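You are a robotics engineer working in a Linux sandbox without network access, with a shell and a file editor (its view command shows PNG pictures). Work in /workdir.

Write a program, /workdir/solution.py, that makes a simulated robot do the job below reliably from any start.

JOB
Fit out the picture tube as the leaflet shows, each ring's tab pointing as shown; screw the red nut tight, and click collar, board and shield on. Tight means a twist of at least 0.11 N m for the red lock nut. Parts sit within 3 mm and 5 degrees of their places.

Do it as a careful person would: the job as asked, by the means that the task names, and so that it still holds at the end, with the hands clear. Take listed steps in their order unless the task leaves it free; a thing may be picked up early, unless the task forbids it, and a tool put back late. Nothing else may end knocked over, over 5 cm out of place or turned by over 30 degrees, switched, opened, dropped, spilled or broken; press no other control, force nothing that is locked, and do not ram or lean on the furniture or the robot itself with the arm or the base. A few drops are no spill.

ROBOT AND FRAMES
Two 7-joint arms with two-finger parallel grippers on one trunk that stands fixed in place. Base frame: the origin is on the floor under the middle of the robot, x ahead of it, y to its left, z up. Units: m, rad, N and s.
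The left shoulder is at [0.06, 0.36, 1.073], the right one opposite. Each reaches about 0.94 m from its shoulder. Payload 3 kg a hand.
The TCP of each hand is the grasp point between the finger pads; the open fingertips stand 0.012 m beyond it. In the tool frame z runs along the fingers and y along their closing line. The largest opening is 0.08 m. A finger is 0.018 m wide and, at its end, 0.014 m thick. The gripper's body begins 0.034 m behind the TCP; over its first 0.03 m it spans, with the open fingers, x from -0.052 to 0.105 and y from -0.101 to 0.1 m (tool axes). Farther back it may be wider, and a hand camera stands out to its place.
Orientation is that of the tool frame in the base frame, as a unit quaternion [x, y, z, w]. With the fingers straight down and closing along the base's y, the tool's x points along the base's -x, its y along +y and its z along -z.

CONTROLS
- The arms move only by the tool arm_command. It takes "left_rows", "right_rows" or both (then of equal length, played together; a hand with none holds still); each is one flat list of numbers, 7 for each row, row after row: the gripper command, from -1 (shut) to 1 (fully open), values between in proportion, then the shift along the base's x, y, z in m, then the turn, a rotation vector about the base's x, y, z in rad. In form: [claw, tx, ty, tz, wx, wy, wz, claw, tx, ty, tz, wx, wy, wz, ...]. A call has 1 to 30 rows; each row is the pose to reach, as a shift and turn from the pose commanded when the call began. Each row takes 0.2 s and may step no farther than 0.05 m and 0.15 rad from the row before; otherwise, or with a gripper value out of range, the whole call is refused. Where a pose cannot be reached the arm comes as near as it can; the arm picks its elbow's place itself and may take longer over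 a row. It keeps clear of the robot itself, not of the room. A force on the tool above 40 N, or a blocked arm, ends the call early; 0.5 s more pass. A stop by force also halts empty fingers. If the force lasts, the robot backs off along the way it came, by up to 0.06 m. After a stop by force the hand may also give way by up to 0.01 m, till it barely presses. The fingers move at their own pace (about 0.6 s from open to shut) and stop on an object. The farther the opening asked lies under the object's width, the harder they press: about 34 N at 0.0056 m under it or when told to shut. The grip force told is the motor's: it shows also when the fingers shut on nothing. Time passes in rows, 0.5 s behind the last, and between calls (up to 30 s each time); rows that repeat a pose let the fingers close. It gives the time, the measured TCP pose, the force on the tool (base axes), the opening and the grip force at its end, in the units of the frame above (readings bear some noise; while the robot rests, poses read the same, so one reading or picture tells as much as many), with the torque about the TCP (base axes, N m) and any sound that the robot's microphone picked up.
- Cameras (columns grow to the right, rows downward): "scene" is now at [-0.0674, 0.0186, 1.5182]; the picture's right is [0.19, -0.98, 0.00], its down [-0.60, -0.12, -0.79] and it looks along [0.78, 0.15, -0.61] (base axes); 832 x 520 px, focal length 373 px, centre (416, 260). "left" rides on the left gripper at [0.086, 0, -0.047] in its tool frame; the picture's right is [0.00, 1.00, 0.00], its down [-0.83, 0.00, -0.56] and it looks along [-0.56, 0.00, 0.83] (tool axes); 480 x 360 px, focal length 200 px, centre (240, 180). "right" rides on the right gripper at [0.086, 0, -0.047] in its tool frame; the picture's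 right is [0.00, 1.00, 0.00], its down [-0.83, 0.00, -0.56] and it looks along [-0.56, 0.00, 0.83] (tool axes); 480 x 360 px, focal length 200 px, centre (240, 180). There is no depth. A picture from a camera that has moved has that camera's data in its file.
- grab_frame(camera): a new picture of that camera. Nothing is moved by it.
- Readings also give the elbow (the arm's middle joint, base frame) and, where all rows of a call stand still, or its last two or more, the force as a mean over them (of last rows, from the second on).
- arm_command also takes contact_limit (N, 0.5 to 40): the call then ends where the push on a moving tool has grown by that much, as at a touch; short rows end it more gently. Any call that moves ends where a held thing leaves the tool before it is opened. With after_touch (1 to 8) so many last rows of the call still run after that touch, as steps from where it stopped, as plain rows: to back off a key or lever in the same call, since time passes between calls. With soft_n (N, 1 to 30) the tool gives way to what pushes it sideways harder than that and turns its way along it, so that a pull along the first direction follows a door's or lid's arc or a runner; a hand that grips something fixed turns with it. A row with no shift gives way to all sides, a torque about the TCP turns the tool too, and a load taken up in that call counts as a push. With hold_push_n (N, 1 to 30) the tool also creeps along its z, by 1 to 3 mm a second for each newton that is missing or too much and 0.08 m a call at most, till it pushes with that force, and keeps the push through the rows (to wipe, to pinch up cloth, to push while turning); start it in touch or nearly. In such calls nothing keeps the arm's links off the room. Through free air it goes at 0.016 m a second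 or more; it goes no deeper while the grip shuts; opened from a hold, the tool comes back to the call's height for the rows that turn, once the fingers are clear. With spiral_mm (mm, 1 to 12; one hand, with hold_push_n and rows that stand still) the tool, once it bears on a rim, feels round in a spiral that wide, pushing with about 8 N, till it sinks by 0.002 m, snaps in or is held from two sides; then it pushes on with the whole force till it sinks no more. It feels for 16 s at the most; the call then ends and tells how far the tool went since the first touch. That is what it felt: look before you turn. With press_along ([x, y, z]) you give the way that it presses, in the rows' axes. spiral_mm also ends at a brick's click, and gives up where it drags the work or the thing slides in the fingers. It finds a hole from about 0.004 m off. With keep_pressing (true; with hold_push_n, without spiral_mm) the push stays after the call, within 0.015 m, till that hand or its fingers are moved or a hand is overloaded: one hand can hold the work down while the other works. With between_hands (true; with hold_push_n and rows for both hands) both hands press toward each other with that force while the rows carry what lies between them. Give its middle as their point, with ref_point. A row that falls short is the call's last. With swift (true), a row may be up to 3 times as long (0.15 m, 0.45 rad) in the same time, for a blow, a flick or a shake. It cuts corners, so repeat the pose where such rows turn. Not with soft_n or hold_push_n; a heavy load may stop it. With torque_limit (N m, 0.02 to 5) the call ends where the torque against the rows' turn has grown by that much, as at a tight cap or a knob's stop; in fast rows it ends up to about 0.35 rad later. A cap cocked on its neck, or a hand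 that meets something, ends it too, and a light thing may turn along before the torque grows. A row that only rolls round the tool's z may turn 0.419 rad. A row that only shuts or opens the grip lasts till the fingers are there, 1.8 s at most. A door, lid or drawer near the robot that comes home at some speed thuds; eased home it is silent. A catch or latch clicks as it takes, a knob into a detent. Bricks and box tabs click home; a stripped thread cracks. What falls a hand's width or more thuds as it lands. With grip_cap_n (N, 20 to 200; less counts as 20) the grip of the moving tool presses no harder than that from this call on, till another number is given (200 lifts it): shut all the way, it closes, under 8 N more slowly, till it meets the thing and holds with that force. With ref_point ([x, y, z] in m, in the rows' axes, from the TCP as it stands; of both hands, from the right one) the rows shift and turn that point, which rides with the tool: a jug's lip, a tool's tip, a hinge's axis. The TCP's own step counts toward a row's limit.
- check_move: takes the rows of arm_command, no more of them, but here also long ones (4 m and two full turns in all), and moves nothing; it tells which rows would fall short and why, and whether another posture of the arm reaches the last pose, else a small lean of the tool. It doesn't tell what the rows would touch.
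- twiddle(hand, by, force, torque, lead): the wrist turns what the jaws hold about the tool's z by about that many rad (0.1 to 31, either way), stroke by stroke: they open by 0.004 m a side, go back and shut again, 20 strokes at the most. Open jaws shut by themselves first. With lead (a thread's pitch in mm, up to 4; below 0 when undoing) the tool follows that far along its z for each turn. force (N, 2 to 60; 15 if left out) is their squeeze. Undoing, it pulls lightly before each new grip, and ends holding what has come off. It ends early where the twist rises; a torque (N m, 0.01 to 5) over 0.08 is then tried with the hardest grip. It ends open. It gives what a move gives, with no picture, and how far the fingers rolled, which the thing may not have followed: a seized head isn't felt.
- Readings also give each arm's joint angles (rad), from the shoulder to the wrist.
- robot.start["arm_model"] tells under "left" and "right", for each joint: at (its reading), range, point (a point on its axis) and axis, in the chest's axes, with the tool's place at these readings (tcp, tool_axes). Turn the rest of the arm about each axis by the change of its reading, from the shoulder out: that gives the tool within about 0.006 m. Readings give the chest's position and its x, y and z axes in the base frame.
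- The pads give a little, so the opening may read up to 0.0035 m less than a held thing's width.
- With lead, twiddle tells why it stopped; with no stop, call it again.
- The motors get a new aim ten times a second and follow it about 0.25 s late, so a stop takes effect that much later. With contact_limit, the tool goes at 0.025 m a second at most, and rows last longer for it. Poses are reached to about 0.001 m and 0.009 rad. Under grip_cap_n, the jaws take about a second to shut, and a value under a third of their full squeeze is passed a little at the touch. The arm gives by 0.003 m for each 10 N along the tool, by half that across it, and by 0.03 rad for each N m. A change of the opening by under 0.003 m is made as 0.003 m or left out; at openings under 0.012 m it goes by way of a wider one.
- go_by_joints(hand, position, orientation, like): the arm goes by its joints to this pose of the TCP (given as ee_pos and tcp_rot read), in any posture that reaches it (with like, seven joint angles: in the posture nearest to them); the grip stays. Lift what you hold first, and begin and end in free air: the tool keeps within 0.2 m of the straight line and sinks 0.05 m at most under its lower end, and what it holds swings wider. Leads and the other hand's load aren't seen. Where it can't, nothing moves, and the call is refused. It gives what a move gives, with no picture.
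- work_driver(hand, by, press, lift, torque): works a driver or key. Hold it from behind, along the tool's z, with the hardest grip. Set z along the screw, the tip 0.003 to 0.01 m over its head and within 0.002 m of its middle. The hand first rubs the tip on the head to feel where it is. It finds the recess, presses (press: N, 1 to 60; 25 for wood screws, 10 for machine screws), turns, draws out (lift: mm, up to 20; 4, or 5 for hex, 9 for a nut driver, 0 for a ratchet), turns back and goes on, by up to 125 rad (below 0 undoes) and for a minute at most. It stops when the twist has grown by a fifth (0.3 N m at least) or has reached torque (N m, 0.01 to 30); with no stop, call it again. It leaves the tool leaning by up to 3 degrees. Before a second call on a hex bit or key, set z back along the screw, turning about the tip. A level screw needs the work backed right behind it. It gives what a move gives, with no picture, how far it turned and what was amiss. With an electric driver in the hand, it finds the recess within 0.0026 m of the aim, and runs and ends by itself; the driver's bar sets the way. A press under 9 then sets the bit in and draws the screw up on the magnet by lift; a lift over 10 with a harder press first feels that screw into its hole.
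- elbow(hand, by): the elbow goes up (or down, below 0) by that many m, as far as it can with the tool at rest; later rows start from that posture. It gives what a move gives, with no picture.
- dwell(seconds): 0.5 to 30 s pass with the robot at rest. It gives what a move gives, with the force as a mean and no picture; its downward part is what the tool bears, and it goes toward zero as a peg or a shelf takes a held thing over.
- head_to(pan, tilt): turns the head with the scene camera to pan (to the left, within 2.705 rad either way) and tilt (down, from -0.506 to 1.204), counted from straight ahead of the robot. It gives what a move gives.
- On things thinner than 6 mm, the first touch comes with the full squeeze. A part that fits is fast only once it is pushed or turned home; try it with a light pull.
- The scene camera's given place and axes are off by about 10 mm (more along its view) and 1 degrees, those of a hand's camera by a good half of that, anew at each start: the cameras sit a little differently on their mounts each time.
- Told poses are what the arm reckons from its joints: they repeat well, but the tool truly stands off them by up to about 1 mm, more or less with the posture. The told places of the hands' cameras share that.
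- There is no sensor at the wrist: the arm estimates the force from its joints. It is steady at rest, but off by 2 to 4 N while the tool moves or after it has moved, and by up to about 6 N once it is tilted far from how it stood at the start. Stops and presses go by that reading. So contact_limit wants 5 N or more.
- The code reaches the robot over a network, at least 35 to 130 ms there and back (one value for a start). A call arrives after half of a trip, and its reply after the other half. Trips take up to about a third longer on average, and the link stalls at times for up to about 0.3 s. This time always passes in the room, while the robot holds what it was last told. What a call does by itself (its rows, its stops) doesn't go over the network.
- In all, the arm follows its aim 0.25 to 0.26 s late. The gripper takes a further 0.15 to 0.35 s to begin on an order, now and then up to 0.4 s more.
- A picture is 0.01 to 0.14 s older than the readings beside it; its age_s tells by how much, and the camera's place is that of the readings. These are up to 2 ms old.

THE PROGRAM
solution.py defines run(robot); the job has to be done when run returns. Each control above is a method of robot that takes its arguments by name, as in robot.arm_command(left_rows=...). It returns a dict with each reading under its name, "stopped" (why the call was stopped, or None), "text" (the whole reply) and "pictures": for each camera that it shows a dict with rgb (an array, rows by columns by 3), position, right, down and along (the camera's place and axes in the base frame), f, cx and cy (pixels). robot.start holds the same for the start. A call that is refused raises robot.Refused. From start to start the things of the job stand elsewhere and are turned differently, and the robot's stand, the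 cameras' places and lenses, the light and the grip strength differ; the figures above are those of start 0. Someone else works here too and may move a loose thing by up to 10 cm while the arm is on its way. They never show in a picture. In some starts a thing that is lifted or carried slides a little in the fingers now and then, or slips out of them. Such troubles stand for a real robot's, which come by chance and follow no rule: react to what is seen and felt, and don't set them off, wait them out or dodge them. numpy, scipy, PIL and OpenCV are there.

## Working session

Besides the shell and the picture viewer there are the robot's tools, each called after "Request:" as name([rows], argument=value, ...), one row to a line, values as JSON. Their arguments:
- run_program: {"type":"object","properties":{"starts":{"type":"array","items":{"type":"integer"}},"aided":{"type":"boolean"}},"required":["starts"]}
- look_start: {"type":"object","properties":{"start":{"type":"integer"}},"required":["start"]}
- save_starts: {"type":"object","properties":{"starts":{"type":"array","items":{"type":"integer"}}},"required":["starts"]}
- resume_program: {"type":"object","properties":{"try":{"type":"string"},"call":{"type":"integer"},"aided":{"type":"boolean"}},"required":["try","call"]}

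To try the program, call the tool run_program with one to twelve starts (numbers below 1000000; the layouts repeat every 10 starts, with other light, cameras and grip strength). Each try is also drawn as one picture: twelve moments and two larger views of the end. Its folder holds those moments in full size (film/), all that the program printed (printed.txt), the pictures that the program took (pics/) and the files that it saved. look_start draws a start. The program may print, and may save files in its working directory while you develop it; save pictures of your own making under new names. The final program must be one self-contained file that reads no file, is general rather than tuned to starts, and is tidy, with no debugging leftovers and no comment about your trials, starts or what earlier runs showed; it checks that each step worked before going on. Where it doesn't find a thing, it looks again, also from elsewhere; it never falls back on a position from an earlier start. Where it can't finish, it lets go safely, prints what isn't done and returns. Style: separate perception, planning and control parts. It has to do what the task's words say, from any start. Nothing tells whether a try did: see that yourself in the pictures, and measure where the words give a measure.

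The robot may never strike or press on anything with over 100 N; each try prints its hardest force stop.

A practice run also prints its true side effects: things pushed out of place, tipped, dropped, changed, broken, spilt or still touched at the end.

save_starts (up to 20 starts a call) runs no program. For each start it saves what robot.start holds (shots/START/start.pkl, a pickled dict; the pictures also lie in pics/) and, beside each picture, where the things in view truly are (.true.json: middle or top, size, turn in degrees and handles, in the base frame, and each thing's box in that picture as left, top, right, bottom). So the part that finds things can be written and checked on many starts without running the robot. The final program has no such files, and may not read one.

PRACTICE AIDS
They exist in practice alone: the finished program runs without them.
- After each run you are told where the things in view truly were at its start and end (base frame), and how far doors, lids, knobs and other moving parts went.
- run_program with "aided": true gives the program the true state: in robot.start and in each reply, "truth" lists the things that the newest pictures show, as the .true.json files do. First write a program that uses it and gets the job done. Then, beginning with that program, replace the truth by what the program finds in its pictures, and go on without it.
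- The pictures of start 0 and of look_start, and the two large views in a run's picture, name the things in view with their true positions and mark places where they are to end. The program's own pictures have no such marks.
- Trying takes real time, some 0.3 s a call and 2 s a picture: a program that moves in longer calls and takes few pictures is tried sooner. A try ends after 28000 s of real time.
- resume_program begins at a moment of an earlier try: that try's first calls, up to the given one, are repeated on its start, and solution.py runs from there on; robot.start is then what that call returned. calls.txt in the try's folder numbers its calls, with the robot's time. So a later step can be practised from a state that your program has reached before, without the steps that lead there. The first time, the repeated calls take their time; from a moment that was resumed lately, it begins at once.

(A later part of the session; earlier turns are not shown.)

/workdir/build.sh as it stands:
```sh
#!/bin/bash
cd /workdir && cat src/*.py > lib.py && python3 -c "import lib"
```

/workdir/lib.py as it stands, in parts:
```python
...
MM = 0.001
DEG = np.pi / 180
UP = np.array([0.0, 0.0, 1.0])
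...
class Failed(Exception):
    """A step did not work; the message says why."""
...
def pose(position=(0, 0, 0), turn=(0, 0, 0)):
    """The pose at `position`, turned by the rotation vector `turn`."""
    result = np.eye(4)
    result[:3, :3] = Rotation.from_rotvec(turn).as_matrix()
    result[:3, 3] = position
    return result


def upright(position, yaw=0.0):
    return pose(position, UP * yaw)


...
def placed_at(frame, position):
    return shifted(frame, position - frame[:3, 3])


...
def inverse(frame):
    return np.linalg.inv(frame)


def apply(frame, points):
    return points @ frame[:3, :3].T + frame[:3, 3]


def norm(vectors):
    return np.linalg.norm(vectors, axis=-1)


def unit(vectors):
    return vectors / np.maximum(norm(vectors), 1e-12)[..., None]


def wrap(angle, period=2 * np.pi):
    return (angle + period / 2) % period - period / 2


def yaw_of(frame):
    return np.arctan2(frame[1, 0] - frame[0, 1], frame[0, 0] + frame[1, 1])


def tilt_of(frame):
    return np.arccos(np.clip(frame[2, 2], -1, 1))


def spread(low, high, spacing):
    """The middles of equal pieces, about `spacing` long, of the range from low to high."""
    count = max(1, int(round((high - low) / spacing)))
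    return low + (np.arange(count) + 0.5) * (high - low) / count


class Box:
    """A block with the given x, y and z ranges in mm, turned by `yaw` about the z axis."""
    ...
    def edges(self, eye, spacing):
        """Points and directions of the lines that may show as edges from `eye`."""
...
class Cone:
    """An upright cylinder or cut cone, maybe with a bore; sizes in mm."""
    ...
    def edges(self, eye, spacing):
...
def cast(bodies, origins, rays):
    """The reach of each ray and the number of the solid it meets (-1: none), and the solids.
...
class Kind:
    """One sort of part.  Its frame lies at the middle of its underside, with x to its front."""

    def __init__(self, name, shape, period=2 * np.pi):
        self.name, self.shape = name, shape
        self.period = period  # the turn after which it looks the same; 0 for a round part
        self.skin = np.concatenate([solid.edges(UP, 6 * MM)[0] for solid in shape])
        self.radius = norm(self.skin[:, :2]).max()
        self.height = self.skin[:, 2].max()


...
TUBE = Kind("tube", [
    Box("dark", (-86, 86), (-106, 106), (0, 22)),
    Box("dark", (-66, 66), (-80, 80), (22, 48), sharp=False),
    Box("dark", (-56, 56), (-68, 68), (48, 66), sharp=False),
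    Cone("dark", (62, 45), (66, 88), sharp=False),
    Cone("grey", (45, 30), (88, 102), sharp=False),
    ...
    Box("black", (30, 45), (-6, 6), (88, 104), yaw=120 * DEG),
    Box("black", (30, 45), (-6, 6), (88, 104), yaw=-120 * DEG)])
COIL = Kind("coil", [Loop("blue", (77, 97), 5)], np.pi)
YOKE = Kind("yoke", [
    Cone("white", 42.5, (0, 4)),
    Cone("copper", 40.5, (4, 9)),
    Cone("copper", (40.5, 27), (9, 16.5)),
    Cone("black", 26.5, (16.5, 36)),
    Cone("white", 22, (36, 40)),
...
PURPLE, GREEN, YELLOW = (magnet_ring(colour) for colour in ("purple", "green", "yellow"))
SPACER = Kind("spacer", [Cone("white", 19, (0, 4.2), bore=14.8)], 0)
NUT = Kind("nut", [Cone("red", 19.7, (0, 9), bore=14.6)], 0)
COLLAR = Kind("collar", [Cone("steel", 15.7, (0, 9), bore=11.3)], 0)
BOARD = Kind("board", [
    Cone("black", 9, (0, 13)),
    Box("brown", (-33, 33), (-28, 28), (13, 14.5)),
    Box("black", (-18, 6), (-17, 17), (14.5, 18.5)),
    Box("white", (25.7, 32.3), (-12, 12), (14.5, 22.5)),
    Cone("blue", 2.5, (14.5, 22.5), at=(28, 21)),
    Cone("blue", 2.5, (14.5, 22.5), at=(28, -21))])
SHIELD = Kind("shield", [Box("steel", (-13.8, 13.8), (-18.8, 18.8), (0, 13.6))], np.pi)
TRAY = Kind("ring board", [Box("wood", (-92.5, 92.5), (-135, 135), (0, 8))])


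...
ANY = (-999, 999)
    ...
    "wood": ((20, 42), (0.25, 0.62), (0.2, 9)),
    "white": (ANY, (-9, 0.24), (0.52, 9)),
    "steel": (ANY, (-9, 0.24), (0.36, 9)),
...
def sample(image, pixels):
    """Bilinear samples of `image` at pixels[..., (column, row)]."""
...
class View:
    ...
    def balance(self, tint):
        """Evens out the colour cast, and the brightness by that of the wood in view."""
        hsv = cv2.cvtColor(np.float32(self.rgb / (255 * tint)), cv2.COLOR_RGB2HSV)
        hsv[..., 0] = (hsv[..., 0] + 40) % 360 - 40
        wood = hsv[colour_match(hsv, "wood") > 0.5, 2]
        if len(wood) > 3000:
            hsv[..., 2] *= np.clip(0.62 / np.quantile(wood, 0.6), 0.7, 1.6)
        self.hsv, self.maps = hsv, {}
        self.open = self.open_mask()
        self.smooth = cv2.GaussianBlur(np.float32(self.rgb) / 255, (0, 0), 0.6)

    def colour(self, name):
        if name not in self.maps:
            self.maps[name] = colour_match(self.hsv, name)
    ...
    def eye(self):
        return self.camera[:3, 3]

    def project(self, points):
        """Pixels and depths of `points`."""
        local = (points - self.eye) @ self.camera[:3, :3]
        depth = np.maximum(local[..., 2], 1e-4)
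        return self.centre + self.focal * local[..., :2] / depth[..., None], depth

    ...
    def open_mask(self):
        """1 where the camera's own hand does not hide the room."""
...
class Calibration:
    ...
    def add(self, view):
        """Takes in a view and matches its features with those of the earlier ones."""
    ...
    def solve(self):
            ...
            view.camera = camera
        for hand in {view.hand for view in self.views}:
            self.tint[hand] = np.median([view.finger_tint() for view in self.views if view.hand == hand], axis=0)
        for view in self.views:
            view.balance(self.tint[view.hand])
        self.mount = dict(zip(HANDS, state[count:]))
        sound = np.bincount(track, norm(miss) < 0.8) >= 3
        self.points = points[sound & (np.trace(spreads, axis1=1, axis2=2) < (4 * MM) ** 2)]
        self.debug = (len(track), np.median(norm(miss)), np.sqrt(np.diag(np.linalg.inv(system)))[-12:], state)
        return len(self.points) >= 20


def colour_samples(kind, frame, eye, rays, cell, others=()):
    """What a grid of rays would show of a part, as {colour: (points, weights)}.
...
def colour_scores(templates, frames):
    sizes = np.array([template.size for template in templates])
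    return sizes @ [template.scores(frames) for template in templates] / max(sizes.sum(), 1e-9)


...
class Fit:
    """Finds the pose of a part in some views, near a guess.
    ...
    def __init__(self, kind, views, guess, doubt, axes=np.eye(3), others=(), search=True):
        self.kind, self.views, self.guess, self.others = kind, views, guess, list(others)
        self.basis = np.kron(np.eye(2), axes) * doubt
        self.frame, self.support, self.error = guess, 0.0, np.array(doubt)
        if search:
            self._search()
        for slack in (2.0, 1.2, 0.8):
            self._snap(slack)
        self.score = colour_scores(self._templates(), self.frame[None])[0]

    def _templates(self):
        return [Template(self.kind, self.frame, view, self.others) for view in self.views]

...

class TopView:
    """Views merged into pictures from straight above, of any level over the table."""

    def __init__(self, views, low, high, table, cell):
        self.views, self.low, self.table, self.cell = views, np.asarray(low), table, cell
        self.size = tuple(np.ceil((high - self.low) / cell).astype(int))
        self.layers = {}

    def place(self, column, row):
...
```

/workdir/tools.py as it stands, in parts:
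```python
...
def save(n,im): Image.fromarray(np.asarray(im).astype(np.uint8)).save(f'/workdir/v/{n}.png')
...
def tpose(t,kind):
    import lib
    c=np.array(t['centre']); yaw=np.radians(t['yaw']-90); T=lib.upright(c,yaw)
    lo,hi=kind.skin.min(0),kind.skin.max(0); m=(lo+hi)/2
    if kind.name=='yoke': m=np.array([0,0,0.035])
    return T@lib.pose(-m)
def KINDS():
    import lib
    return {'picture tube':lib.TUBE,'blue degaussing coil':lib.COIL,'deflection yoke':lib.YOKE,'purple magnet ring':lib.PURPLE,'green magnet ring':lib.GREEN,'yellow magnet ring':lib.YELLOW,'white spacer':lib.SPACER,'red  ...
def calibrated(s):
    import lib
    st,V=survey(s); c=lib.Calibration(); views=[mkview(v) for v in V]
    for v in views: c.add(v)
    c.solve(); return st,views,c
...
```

View /workdir/v/a.png

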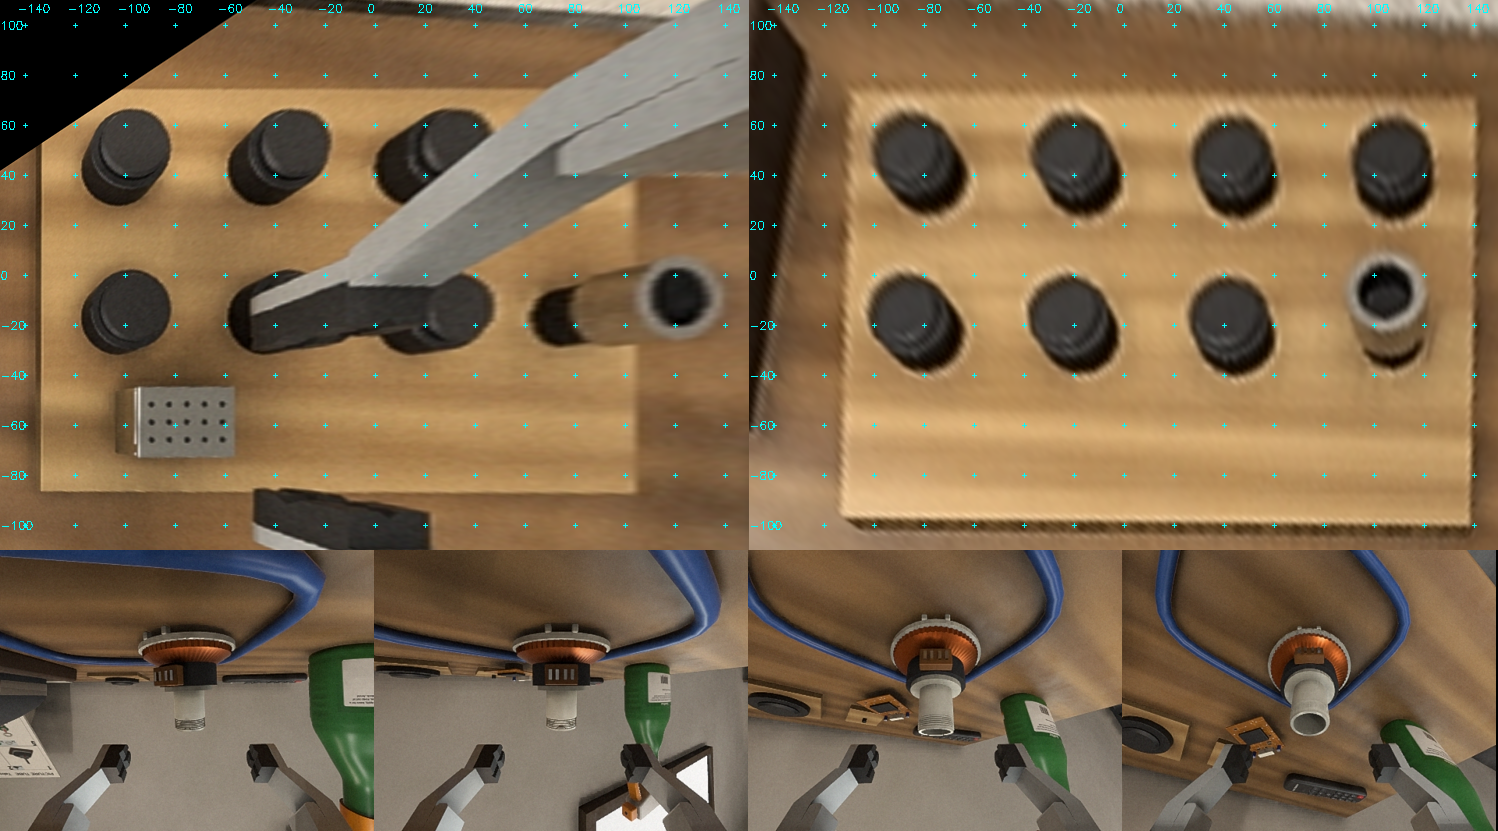

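```bash
cd /workdir && python3 - <<'E'
import re
p='src/20_parts.py'; s=open(p).read()
s=s.replace('''    def __init__(self, name, shape, period=2 * np.pi):
        self.name, self.shape = name, shape
        self.period = period  # the turn after which it looks the same; 0 for a round part
''','''    def __init__(self, name, shape, period=2 * np.pi, mistakes=()):
        self.name, self.shape = name, shape
        self.period = period  # the turn after which it looks the same; 0 for a round part
        self.mistakes = mistakes  # turns after which it looks nearly the same
''')
s=s.replace('''    Box("black", (30, 45), (-6, 6), (88, 104), yaw=-120 * DEG)])''','''    Box("black", (30, 45), (-6, 6), (88, 104), yaw=-120 * DEG)], mistakes=[np.pi])''')
s=s.replace('''SHIELD = Kind("shield", [Box("steel", (-13.8, 13.8), (-18.8, 18.8), (0, 13.6))], np.pi)
TRAY = Kind("ring board", [Box("wood", (-92.5, 92.5), (-135, 135), (0, 8))])
''','''SHIELD = Kind("shield", [Box("steel", (-13.8, 13.8), (-18.8, 18.8), (0, 13.6))], np.pi, [np.pi / 2])
TRAY = Kind("ring board", [Box(None, (-92.5, 92.5), (-135, 135), (0, 8))] + [
    Cone("black", radius, z, at=(x, y)) for x in (14, -54) for y in (-100, -33.3, 33.3, 100)
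    for radius, z in ((16, (8, 16)), (14, (16, 18.5)))], mistakes=[np.pi])
''')
open(p,'w').write(s)
p='src/32_fit.py'; s=open(p).read()
i=s.index('class TopView:')
s=s[:i]
open(p,'w').write(s)
E
cat > src/34_search.py <<'E'
class Area:
    """A level rectangle: the pose of its middle and half its sizes along x and y."""

    def __init__(self, frame, half):
        self.frame, self.half = frame, np.asarray(half, float)

    @property
    def level(self):
        return self.frame[2, 3]

    def inset(self, points):
        """How far inside the rectangle's edges points lie, as seen from above."""
        return (self.half - np.abs(apply(inverse(self.frame), points)[..., :2])).min(-1)

    def around(self, point, reach):
        return Area(placed_at(self.frame, np.r_[point[:2], self.level]), (reach, reach))


class TopView:
    """Views merged into pictures of an area from straight above, at any height over it."""

    def __init__(self, views, area, cell):
        self.views, self.cell, self.layers = views, cell, {}
        self.corner = area.frame @ pose((*-area.half, 0))
        self.size = tuple(np.ceil(2 * area.half / cell).astype(int) + 1)

    def place(self, column, row):
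        return apply(self.corner, self.cell * np.stack([column, row, 0 * row], -1))

    def warp(self, view, image, height):
        """A view's image as it falls on the level at `height`."""
        grid = self.corner @ [[self.cell, 0, 0], [0, self.cell, 0], [0, 0, height], [0, 0, 1]]
        lens = np.array([[view.focal, 0, view.centre[0]], [0, view.focal, view.centre[1]], [0, 0, 1]])
        matrix = lens @ (inverse(view.camera) @ grid)[:3]
        depth = matrix[2, 0] * np.arange(self.size[0]) + matrix[2, 1] * np.arange(self.size[1])[:, None] + matrix[2, 2]
        warped = cv2.warpPerspective(image, matrix, self.size, flags=cv2.INTER_LINEAR | cv2.WARP_INVERSE_MAP)
        return warped * (depth > 0.03)

    def layer(self, colour, height):
        """The match with a colour at that height; nearer and steeper views count for more."""
        step = round(height / (4 * MM))
        if (colour, step) not in self.layers:
            total, weights = 0, 1e-9
            for view in self.views:
                weight = view.steepness ** 6 / np.float32(view.eye[2] - self.corner[2, 3]) ** 4
                total = total + self.warp(view, view.colour(colour) * weight, step * 4 * MM)
                weights = weights + self.warp(view, weight, step * 4 * MM)
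            self.layers[colour, step] = np.float32(total / weights)
        return self.layers[colour, step]

    def candidates(self, kind, lifts):
        """Yields upright poses for a part at one of the `lifts` with their scores, best first."""
        margin = int(np.ceil((1.06 * kind.radius + 5 * MM) / self.cell)) + 1
        ticks = np.arange(-margin, margin + 0.1, 0.5) * self.cell
        rays = unit(np.dstack([*np.meshgrid(ticks, ticks), np.full((len(ticks),) * 2, -20.0)]))
        samples = colour_samples(kind, np.eye(4), 20 * UP, rays, ticks[1] - ticks[0])
        yaws = spread(0, kind.period, min(15 * DEG, 2.5 * self.cell / kind.radius))
        best, choice = np.full(self.size[::-1], -9.0, np.float32), np.zeros(self.size[::-1], int)
        options = list(itertools.product(lifts, yaws))
        for number, (lift, yaw) in enumerate(options):
            score = np.zeros_like(best)
            for colour, (points, weights) in samples.items():
                points = apply(upright(UP * lift, yaw), points)
                cells = np.round(points[:, :2] / self.cell).astype(int).clip(-margin, margin) + margin
                bands = np.round((points[:, 2] - lift) / (4 * self.cell))
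                for band in np.unique(bands):
                    kernel, mine = np.zeros((2 * margin + 1,) * 2, np.float32), bands == band
                    np.add.at(kernel, (cells[mine, 1], cells[mine, 0]), weights[mine])
                    score += cv2.filter2D(self.layer(colour, points[mine, 2].mean()), -1, kernel)
            choice[score > best] = number
            best = np.maximum(best, score)
        while best.max() > 0.1:
            row, column = np.unravel_index(best.argmax(), best.shape)
            lift, yaw = options[choice[row, column]]
            yield self.corner @ upright((column * self.cell, row * self.cell, lift), yaw), best[row, column]
            cv2.circle(best, (int(column), int(row)), int(0.8 * kind.radius / self.cell), -9.0, -1)


def find_table(views, points):
    """The table top: the wooden rectangle on the level where most feature points lie."""
    heights = np.sort(points[:, 2])
    counts = np.searchsorted(heights, heights + 0.025) - np.arange(len(heights))
    level = heights[counts.argmax() + counts.max() // 5]
    top = TopView(views, Area(pose((0.7, 0, level)), (0.7, 1.1)), 5 * MM)
    wood = cv2.morphologyEx(np.uint8(top.layer("table", 0) > 0.6), cv2.MORPH_OPEN, np.ones((3, 3)))
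    labels, count = ndimage.label(ndimage.binary_dilation(wood, iterations=6))
    if not count:
        raise Failed("the table is not in view")
    rows, columns = np.nonzero(wood & (labels == np.bincount(labels[labels > 0]).argmax()))
    cells = top.place(columns, rows)
    boxes = []
    for yaw in np.arange(-90, 90, 0.5) * DEG:
        frame = upright(UP * level, yaw)
        low, high = np.quantile(cells[::3] @ frame[:3, :2], (0.005, 0.995), axis=0)
        boxes.append(Area(frame @ pose((*(low + high) / 2, 0)), (high - low) / 2))
    return min((box for box in boxes if box.half[0] < box.half[1]), key=lambda box: box.half.prod())


def best_views(views, point, count):
    """The views that show a point from nearest by."""
    def distance(view):
        pixel, depth = view.project(point)
        shown = depth > 0.03 and np.abs(pixel - view.centre).max() < 400 and sample(view.steepness, pixel) > 0
        return norm(point - view.eye) if shown else np.inf
    return [view for view in sorted(views, key=distance)[:count] if np.isfinite(distance(view))]


def turned_to_terminal(frame, views, others=()):
    """A yoke's pose, turned so that its front lies where the terminal hides the black core.

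    If no view shows the terminal, the front is put on the side that is seen least.
    """
    bearings = np.arange(72) * 5 * DEG
    outward = np.c_[np.cos(bearings), np.sin(bearings), 0 * bearings]
    points = apply(frame, 26.5 * MM * outward + 28 * MM * UP)
    covered, weights = np.full(72, 0.4), np.ones(72)
    for view in views:
        pixels, depth = view.project(points)
        rays, distance = unit(points - view.eye), norm(points - view.eye)
        facing = np.maximum(-(rays * (outward @ frame[:3, :3].T)).sum(1) - 0.15, 0)
        weight = (facing / depth) ** 2 * (sample(view.steepness, pixels) > 0)
        weight *= cast(others, view.eye, rays)[0] > distance
        covered, weights = covered + weight * sample(view.colour("tan"), pixels), weights + weight
    evidence = ndimage.uniform_filter1d(covered / weights, 9, mode="wrap")
    return frame @ upright((0, 0, 0), bearings[ndimage.gaussian_filter1d(evidence, 1.5, mode="wrap").argmax()])


def measure(kind, views, guess, slack, others=(), doubtful=False):
    """Fits a loose part that lies within about `slack` of a guess, level or leaning.

    `doubtful` says that the guess may be one of the part's look-alike turns.
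    """
    turn = np.clip(2 * slack / kind.radius, 2 * DEG, 15 * DEG)
    middle = pose(kind.skin.mean(0) * [1, 1, 0] if kind is TRAY else (0, 0, 0))
    guesses = [guess] + [guess @ middle @ upright((0, 0, 0), yaw) @ inverse(middle) for yaw in kind.mistakes if doubtful]
    fits = []
    for start in guesses:
        level = upright(start[:3, 3], yaw_of(start))
        fits.append(Fit(kind, views, level, [slack, slack, min(slack, 4 * MM), 0.2 * DEG, 0.2 * DEG, turn], others=others))
        if kind not in (TUBE, TRAY):
            lean = min(10 * DEG, 6 * MM / kind.radius)
            fits.append(Fit(kind, views, start, [slack, slack, slack, lean, lean, turn], others=others))
            fits[-1].merit -= 0.06
    fit = max(fits, key=lambda fit: fit.merit)
    if kind is YOKE:
        guess = turned_to_terminal(fit.frame, views, others)
        fit = Fit(kind, views, guess, [2 * MM] * 3 + [3 * DEG, 3 * DEG, 5 * DEG], others=others, search=False)
    return fit


def search(kind, views, area, others=(), taken=(), count=1):
    """The `count` best fits of a kind of part in an area, away from the `taken` bodies."""
    cell = max(2 * MM, round(kind.radius / 20, 3))
    lifts = (4 * MM, 16 * MM) if kind.height < 10 * MM and kind is not COIL else (0.0,)
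    fits, scores = [], []
    for frame, score in TopView(views, area, cell).candidates(kind, lifts):
        if any(solid.distance(apply(inverse(at), frame[:3, 3] + kind.height / 2 * UP)) < 3 * MM
               for shape, at in taken for solid in shape):
            continue
        if len(scores) >= count and (score < 0.6 * scores[count - 1] or len(scores) >= count + 3):
            break
        scores.append(score)
        near = best_views(views, frame[:3, 3], 4)
        if near:
            fits.append(measure(kind, near, frame, max(4 * MM, cell), others, doubtful=True))
    return sorted((fit for fit in fits if fit.good), key=lambda fit: -fit.merit)[:count]


class Clutter:
    """Whatever else stands on the table, as a grid of distances to it.

    Space counts as free where a view looks through it at bare wood or at a known body.
    """

    CELL, HEIGHT = 8 * MM, 0.3

    def __init__(self, views, points, table, bodies):
        top = TopView(views, table, self.CELL)
        self.corner = top.corner
        levels = np.arange(0, self.HEIGHT, self.CELL)
        free = np.zeros((len(levels), *top.size[::-1]), bool)
        for view in views:
            clear = self._clear(view, bodies)
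            free |= [top.warp(view, clear, level) > 0.7 for level in levels]
        heights = self.CELL * (np.cumsum(free, 0) == 0).sum(0)
        heights *= ndimage.binary_opening(heights > 0, np.ones((2, 2)))
        cells = top.place(*np.meshgrid(*map(np.arange, top.size)))
        heights *= table.inset(cells) > 0.015
        slope = self._leaflet(points[(points[:, 2] > table.level + 0.02) & (table.inset(points) > 0)], cells)
        tall = ndimage.binary_opening((heights > 0.14) & np.isinf(slope), np.ones((2, 2)))
        overhang = (ndimage.distance_transform_edt(~tall) * self.CELL < 0.045) & tall.any()
        solid = (levels[:, None, None] < np.minimum(heights, slope)) | (overhang & (levels > 0.14)[:, None, None])
        solid[0, 0, 0] = True
        self.grid = (ndimage.distance_transform_edt(~solid) - 0.5) * self.CELL
        self.heights = np.minimum(heights, slope)

    @staticmethod
    def _clear(view, bodies):
        clear = np.uint8(view.colour("wood") > 0.4)
        for shape, frame in bodies:
            for solid in shape:
                pixels, depth = view.project(apply(frame, solid.edges(UP, 8 * MM)[0]))
                if depth.min() > 0.03:
                    hull = cv2.convexHull(np.int32(pixels))
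                    cv2.fillConvexPoly(clear, hull, 1)
                    cv2.polylines(clear, [hull], True, 1, 5)
        return np.float32(clear * view.open)

    @staticmethod
    def _leaflet(points, cells):
        """The height of the leaflet's sloping plane over each cell (infinite beside it)."""
        if len(points) >= 20:
            triples = points[np.random.default_rng(0).integers(len(points), size=(400, 3))]
            normals = unit(np.cross(triples[:, 1] - triples[:, 0], triples[:, 2] - triples[:, 0]))
            on = np.abs(np.einsum("tpi,ti->tp", points - triples[:, :1], normals)) < 4 * MM
            on &= ((np.abs(normals[:, 2]) > 0.25) & (np.abs(normals[:, 2]) < 0.9))[:, None]
            points = points[on[on.sum(1).argmax()]]
        if len(points) < 20:
            return np.full(cells.shape[:2], np.inf)
        middle = points.mean(0)
        normal = np.linalg.svd(points - middle, full_matrices=False)[2][2]
        along = unit(np.cross(UP, normal))
        low, high = np.quantile(points @ along, (0.03, 0.97)) + np.array([-0.1, 0.1])
        height = (middle - cells) @ normal / normal[2]
        return np.where((cells @ along > low) & (cells @ along < high), np.maximum(height, 0) + 0.02, np.inf)

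    def distance(self, points):
        cells = apply(inverse(self.corner), points)[:, ::-1] / self.CELL
        inside = np.clip(cells, 0, np.subtract(self.grid.shape, 1))
        near = ndimage.map_coordinates(self.grid, inside.T, order=1)
        return np.where((cells == inside).all(1), near, np.hypot(near, norm(cells - inside) * self.CELL))


E
python3 - <<'E'
p='/workdir/src/30_camera.py'; s=open(p).read()
s=s.replace('''    "white": (ANY''','''    "table": ((20, 42), (0.25, 0.7), (0.4, 9)),
    "white": (ANY''')
s=s.replace('''        self.open = self.open_mask()
''','''        self.open = self.open_mask()
        pixels = np.dstack(np.meshgrid(*map(np.arange, self.rgb.shape[1::-1]))).astype(float)
        self.steepness = np.float32(np.maximum(-self.rays(pixels)[..., 2], 0) * self.open)
        self.steepness[0], self.steepness[:, 0], self.steepness[:, -1] = 0, 0, 0
''')
s=s.replace('''        self.debug = (len(track), np.median(norm(miss)), np.sqrt(np.diag(np.linalg.inv(system)))[-12:], state)
''','')
open(p,'w').write(s)
p='/workdir/src/32_fit.py'; s=open(p).read()
s=s.replace('''        self.score = colour_scores(self._templates(), self.frame[None])[0]
''','''        self.score = colour_scores(self._templates(), self.frame[None])[0]
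        self.merit = self.score + self.support
        self.good = self.score > 0.2 and self.support > 0.5
''')
open(p,'w').write(s)
E
./build.sh
cat > t.py <<'E'
from tools import *
import lib,time,sys
from lib import *
np.set_printoptions(precision=1,suppress=True,linewidth=200)
K=KINDS(); ims=[]
for s in map(int,sys.argv[1:]):
    st,views,c=calibrated(s); t0=time.time()
    tab=find_table(views,c.points); print(s,'table',np.round(tab.frame[:3,3],4).tolist(),round(yaw_of(tab.frame)/DEG,1),np.round(2*tab.half,3).tolist(),round(time.time()-t0,1))
    bodies=[]
    for kind,n in ((TUBE,1),(COIL,1),(YOKE,1),(BOARD,1),(PURPLE,1),(GREEN,1),(YELLOW,1),(NUT,1),(SPACER,3),(COLLAR,1),(TRAY,1),(SHIELD,1)):
        t0=time.time()
        fits=search(kind,views,tab,bodies,[b for b in bodies if kind not in(TRAY,COIL) and b[0] not in(TRAY.shape,COIL.shape)],n)
        T=[(t,tpose(t,kind)) for t in st['truth'] if K.get(t['name']) is kind]
        if len(fits)<n: print('  MISSING',kind.name)
        for f in fits:
            bodies.append((kind.shape,f.frame))
            if not T: continue
            t,F=min(T,key=lambda x:norm(x[1][:3,3]-f.frame[:3,3]))
            e=(f.frame[:3,3]-F[:3,3])*1000; ey=wrap(yaw_of(f.frame)-yaw_of(F),kind.period)/DEG if kind.period else 0
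            if norm(e)>2.5 or abs(ey)>2.5 or abs(tilt_of(f.frame)/DEG-t['tilt'])>3: print('  %-12s'%kind.name,e,'yaw %.1f tilt %.0f/%d sc %.2f su %.2f t %.1f'%(ey,tilt_of(f.frame)/DEG,t['tilt'],f.score,f.support,time.time()-t0))
    t0=time.time(); cl=Clutter(views,c.points,tab,bodies)
    im=cv2.applyColorMap(np.uint8(np.clip(cl.heights/0.3*230+25*(cl.heights>0),0,255)),cv2.COLORMAP_TURBO)[...,::-1].copy(); im[(cl.grid[25]<0)&(cl.heights<0.2)]=255
    ims.append(cv2.resize(im.transpose(1,0,2)[::-1,::-1],None,fx=3,fy=3,interpolation=0))
    pickle.dump((tab,bodies,cl),open(f'v/scene{s}.pkl','wb'))
save('a',grid(ims,3))
E
time python3 t.py 10 11 12 13 14 15 16 17 18 19
```

```text
10 table [0.795, 0.25, 0.8633] 0.0 [0.47, 1.1] 0.1Traceback (most recent call last):
  File "/workdir/t.py", line 12, in <module>
    fits=search(kind,views,tab,bodies,[b for b in bodies if kind not in(TRAY,COIL) and b[0] not in(TRAY.shape,COIL.shape)],n)
  File "/workdir/lib.py", line 865, in search
    near = best_views(views, frame[:3, 3], 4)
  File "/workdir/lib.py", line 807, in best_views
    return [view for view in sorted(views, key=distance)[:count] if np.isfinite(distance(view))]
                             ~~~~~~^^^^^^^^^^^^^^^^^^^^^
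  File "/workdir/lib.py", line 805, in distance
    shown = depth > 0.03 and np.abs(pixel - view.centre).max() < 400 and sample(view.steepness, pixel) > 0
                                                                         ~~~~~~^^^^^^^^^^^^^^^^^^^^^^^
  File "/workdir/lib.py", line 354, in sample
    return values.reshape(*pixels.shape[:-1], *image.shape[2:])
           ~~~~~~~~~~~~~~^^^^^^^^^^^^^^^^^^^^^^^^^^^^^^^^^^^^^^
TypeError: reshape() takes exactly 1 argument (0 given)

real	0m2.813s
user	0m4.047s
sys	0m0.296s
```

View /workdir/v/a.png

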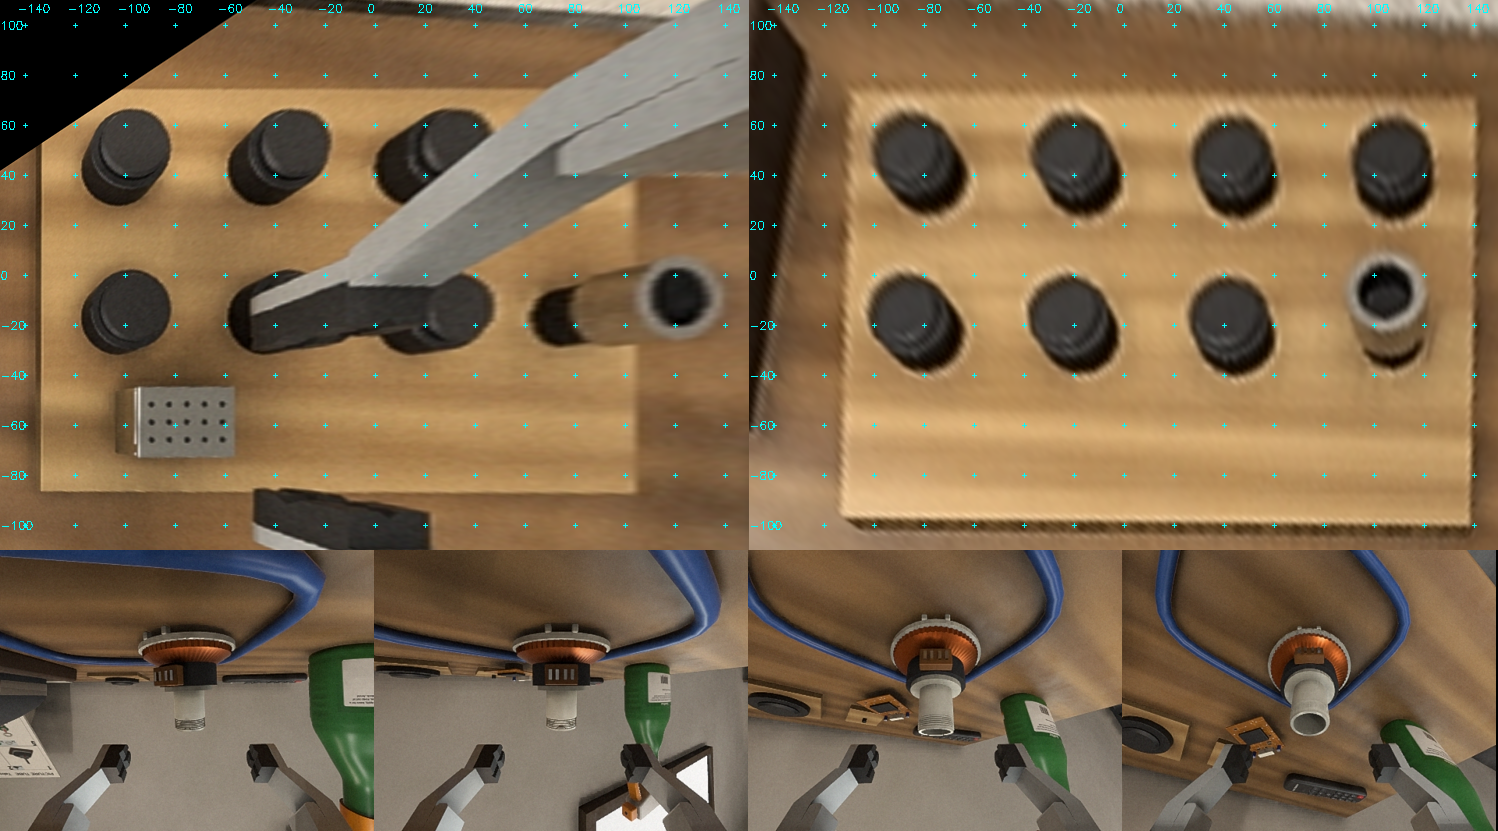

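```bash
cd /workdir && sed -i 's/return values.reshape(\*pixels.shape\[:-1\], \*image.shape\[2:\])/return values.reshape(pixels.shape[:-1] + image.shape[2:])/' src/30_camera.py && ./build.sh && time python3 t.py 10 11 12 13 14 15 16 17 18 19
```

```text
10 table [0.795, 0.25, 0.8633] 0.0 [0.47, 1.1] 0.1
  yoke         [-5.3  3.1  1.1] yaw -1.6 tilt 11/11 sc 0.56 su 0.75 t 5.6
  yellow ring  [ 0.5 -1.   2.2] yaw -36.5 tilt 0/0 sc 0.47 su 0.83 t 1.1
  spacer       [-0.3 -0.8  2.7] yaw 0.0 tilt 0/0 sc 0.72 su 0.94 t 1.0
  spacer       [ 0.5 -0.3  2.8] yaw 0.0 tilt 0/0 sc 0.70 su 0.94 t 1.0
  spacer       [ 0.  -1.2  2.3] yaw 0.0 tilt 0/0 sc 0.72 su 0.90 t 1.0
  collar       [ 2.2 -1.1  3.5] yaw 0.0 tilt 11/0 sc 0.64 su 0.97 t 0.4
11 table [0.7924, 0.2486, 0.8615] -1.0 [0.472, 1.104] 0.1
  tube         [ 0.2  0.1 -3.4] yaw 0.5 tilt 0/0 sc 0.56 su 0.78 t 1.5
  coil         [ 0.2  0.4 -3. ] yaw 0.5 tilt 0/0 sc 0.79 su 0.88 t 0.4
  yoke         [-3.1 -2.1 -0.9] yaw -1.4 tilt 6/4 sc 0.49 su 0.79 t 4.2
  ring board   [41.5  2.8 -1.3] yaw 179.7 tilt 0/0 sc 0.67 su 0.63 t 4.9
12 table [0.795, 0.2475, 0.8634] 0.0 [0.47, 1.095] 0.1
  yoke         [ 3.3 -4.7  0.8] yaw -118.4 tilt 7/6 sc 0.49 su 0.84 t 4.4
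  board        [  2.  -11.6   1.6] yaw -179.7 tilt 0/0 sc 0.34 su 0.54 t 2.6
  spacer       [-1.3  0.3  3.6] yaw 0.0 tilt 0/0 sc 0.64 su 0.87 t 1.7
  spacer       [-0.9 -0.4  3.3] yaw 0.0 tilt 0/0 sc 0.61 su 0.83 t 1.7
  spacer       [-1.7 -1.   3.4] yaw 0.0 tilt 0/0 sc 0.62 su 0.81 t 1.7
  collar       [ 0.9 -0.5  3.3] yaw 0.0 tilt 9/0 sc 0.61 su 0.92 t 0.4
13 table [0.8378, 0.1461, 0.8649] -0.5 [0.463, 1.096] 0.1
  tube         [ 0.3 -0.2 -2.8] yaw -0.6 tilt 0/0 sc 0.59 su 0.60 t 1.5
  coil         [ 1.6 -0.1 -1.9] yaw 0.0 tilt 0/0 sc 0.79 su 0.88 t 0.4
  yoke         [-0.2  6.3  2.8] yaw -156.3 tilt 10/10 sc 0.45 su 0.65 t 4.1
  board        [-1.4 -4.6  1.7] yaw -0.0 tilt 20/21 sc 0.37 su 0.72 t 2.8
  purple ring  [ 0.1  1.4 -1.3] yaw -132.9 tilt 0/0 sc 0.50 su 0.76 t 1.1
  spacer       [-0.9  0.1  3. ] yaw 0.0 tilt 0/0 sc 0.58 su 0.83 t 1.3
  spacer       [-0.4  0.4  2.6] yaw 0.0 tilt 0/0 sc 0.58 su 0.80 t 1.3
  shield       [-3.6  2.   6.5] yaw 2.3 tilt 30/0 sc 0.69 su 0.71 t 3.2
14 table [0.795, 0.2475, 0.8665] 0.0 [0.47, 1.095] 0.1
  tube         [ 0.2 -0.7 -2.5] yaw -0.4 tilt 0/0 sc 0.61 su 0.74 t 1.5
  yoke         [-1.8  0.5  0.5] yaw -175.4 tilt 1/3 sc 0.37 su 0.55 t 4.2
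  board        [-2.3 -0.2  2.8] yaw 0.7 tilt 0/0 sc 0.42 su 0.76 t 2.4
  spacer       [-1.5 -0.6  4.1] yaw 0.0 tilt 0/0 sc 0.60 su 0.83 t 1.7
  spacer       [-1.6 -0.4  4.3] yaw 0.0 tilt 0/0 sc 0.58 su 0.82 t 1.7
  collar       [-0.5  0.2  2.6] yaw 0.0 tilt 0/0 sc 0.58 su 0.85 t 0.4
15 table [0.7906, 0.2451, 0.8641] -1.0 [0.469, 1.097] 0.1
  tube         [ 0.8  0.  -3.1] yaw -0.2 tilt 0/0 sc 0.61 su 0.81 t 1.7
  spacer       [-1.5 -0.2  3.3] yaw 0.0 tilt 0/0 sc 0.61 su 0.86 t 1.3
  spacer       [-1.2  0.3  2.8] yaw 0.0 tilt 0/0 sc 0.63 su 0.82 t 1.3
  collar       [-1.2  0.6  2.3] yaw 0.0 tilt 0/0 sc 0.60 su 0.90 t 0.4
  shield       [-2.6  1.3  0.6] yaw -1.0 tilt 0/20 sc 0.55 su 0.85 t 3.3
16 table [0.745, 0.25, 0.8635] 0.0 [0.47, 1.1] 0.1
  yoke         [-2.7  3.4  0. ] yaw 0.9 tilt 5/5 sc 0.53 su 0.84 t 5.5
  collar       [ 0.7 -1.2  2.3] yaw 0.0 tilt 9/0 sc 0.65 su 0.99 t 0.4
  shield       [-1.9 -0.1 -2. ] yaw 1.3 tilt 0/15 sc 0.60 su 0.91 t 2.9
17 table [0.7366, -0.3109, 0.8622] -45.0 [0.484, 1.102] 0.1
  coil         [ 1.6 -2.4 -2. ] yaw 0.2 tilt 0/0 sc 0.80 su 0.76 t 0.4
  yellow ring  [0.8 0.8 2.7] yaw -139.5 tilt 0/0 sc 0.50 su 0.84 t 1.1
  nut          [-0.1  1.5  2.9] yaw 0.0 tilt 0/0 sc 0.65 su 0.91 t 0.4
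  spacer       [0.4 0.9 2.3] yaw 0.0 tilt 0/0 sc 0.77 su 0.97 t 1.0
  spacer       [-0.3  0.4  2.7] yaw 0.0 tilt 0/0 sc 0.72 su 0.98 t 1.0
  collar       [ 1.2 -0.2  4.5] yaw 0.0 tilt 13/0 sc 0.67 su 0.98 t 0.4
18 table [0.7927, 0.2485, 0.8653] -0.5 [0.468, 1.104] 0.1
  tube         [ 0.5  0.1 -3. ] yaw -0.0 tilt 0/0 sc 0.63 su 0.82 t 1.6
  yoke         [-1.8  4.8  0.3] yaw 0.2 tilt 8/8 sc 0.57 su 0.83 t 4.6
  yellow ring  [-0.1  1.4  1.1] yaw -138.5 tilt 0/0 sc 0.57 su 0.84 t 1.3
  spacer       [-0.7  1.1  2.6] yaw 0.0 tilt 0/0 sc 0.73 su 0.98 t 1.0
  collar       [2.  2.1 3.7] yaw 0.0 tilt 14/0 sc 0.70 su 0.90 t 0.5
  shield       [-1.7  0.9  3.2] yaw 2.2 tilt 24/0 sc 0.82 su 0.91 t 3.6
19 table [0.7925, 0.2525, 0.8628] 0.0 [0.475, 1.105] 0.1
  yoke         [0.2 2.9 1.3] yaw -0.4 tilt 3/4 sc 0.55 su 0.75 t 4.4
  collar       [ 1.7 -0.1  2.4] yaw 0.0 tilt 9/0 sc 0.61 su 0.96 t 0.4
real	4m4.206s
user	4m20.002s
sys	0m2.877s
```

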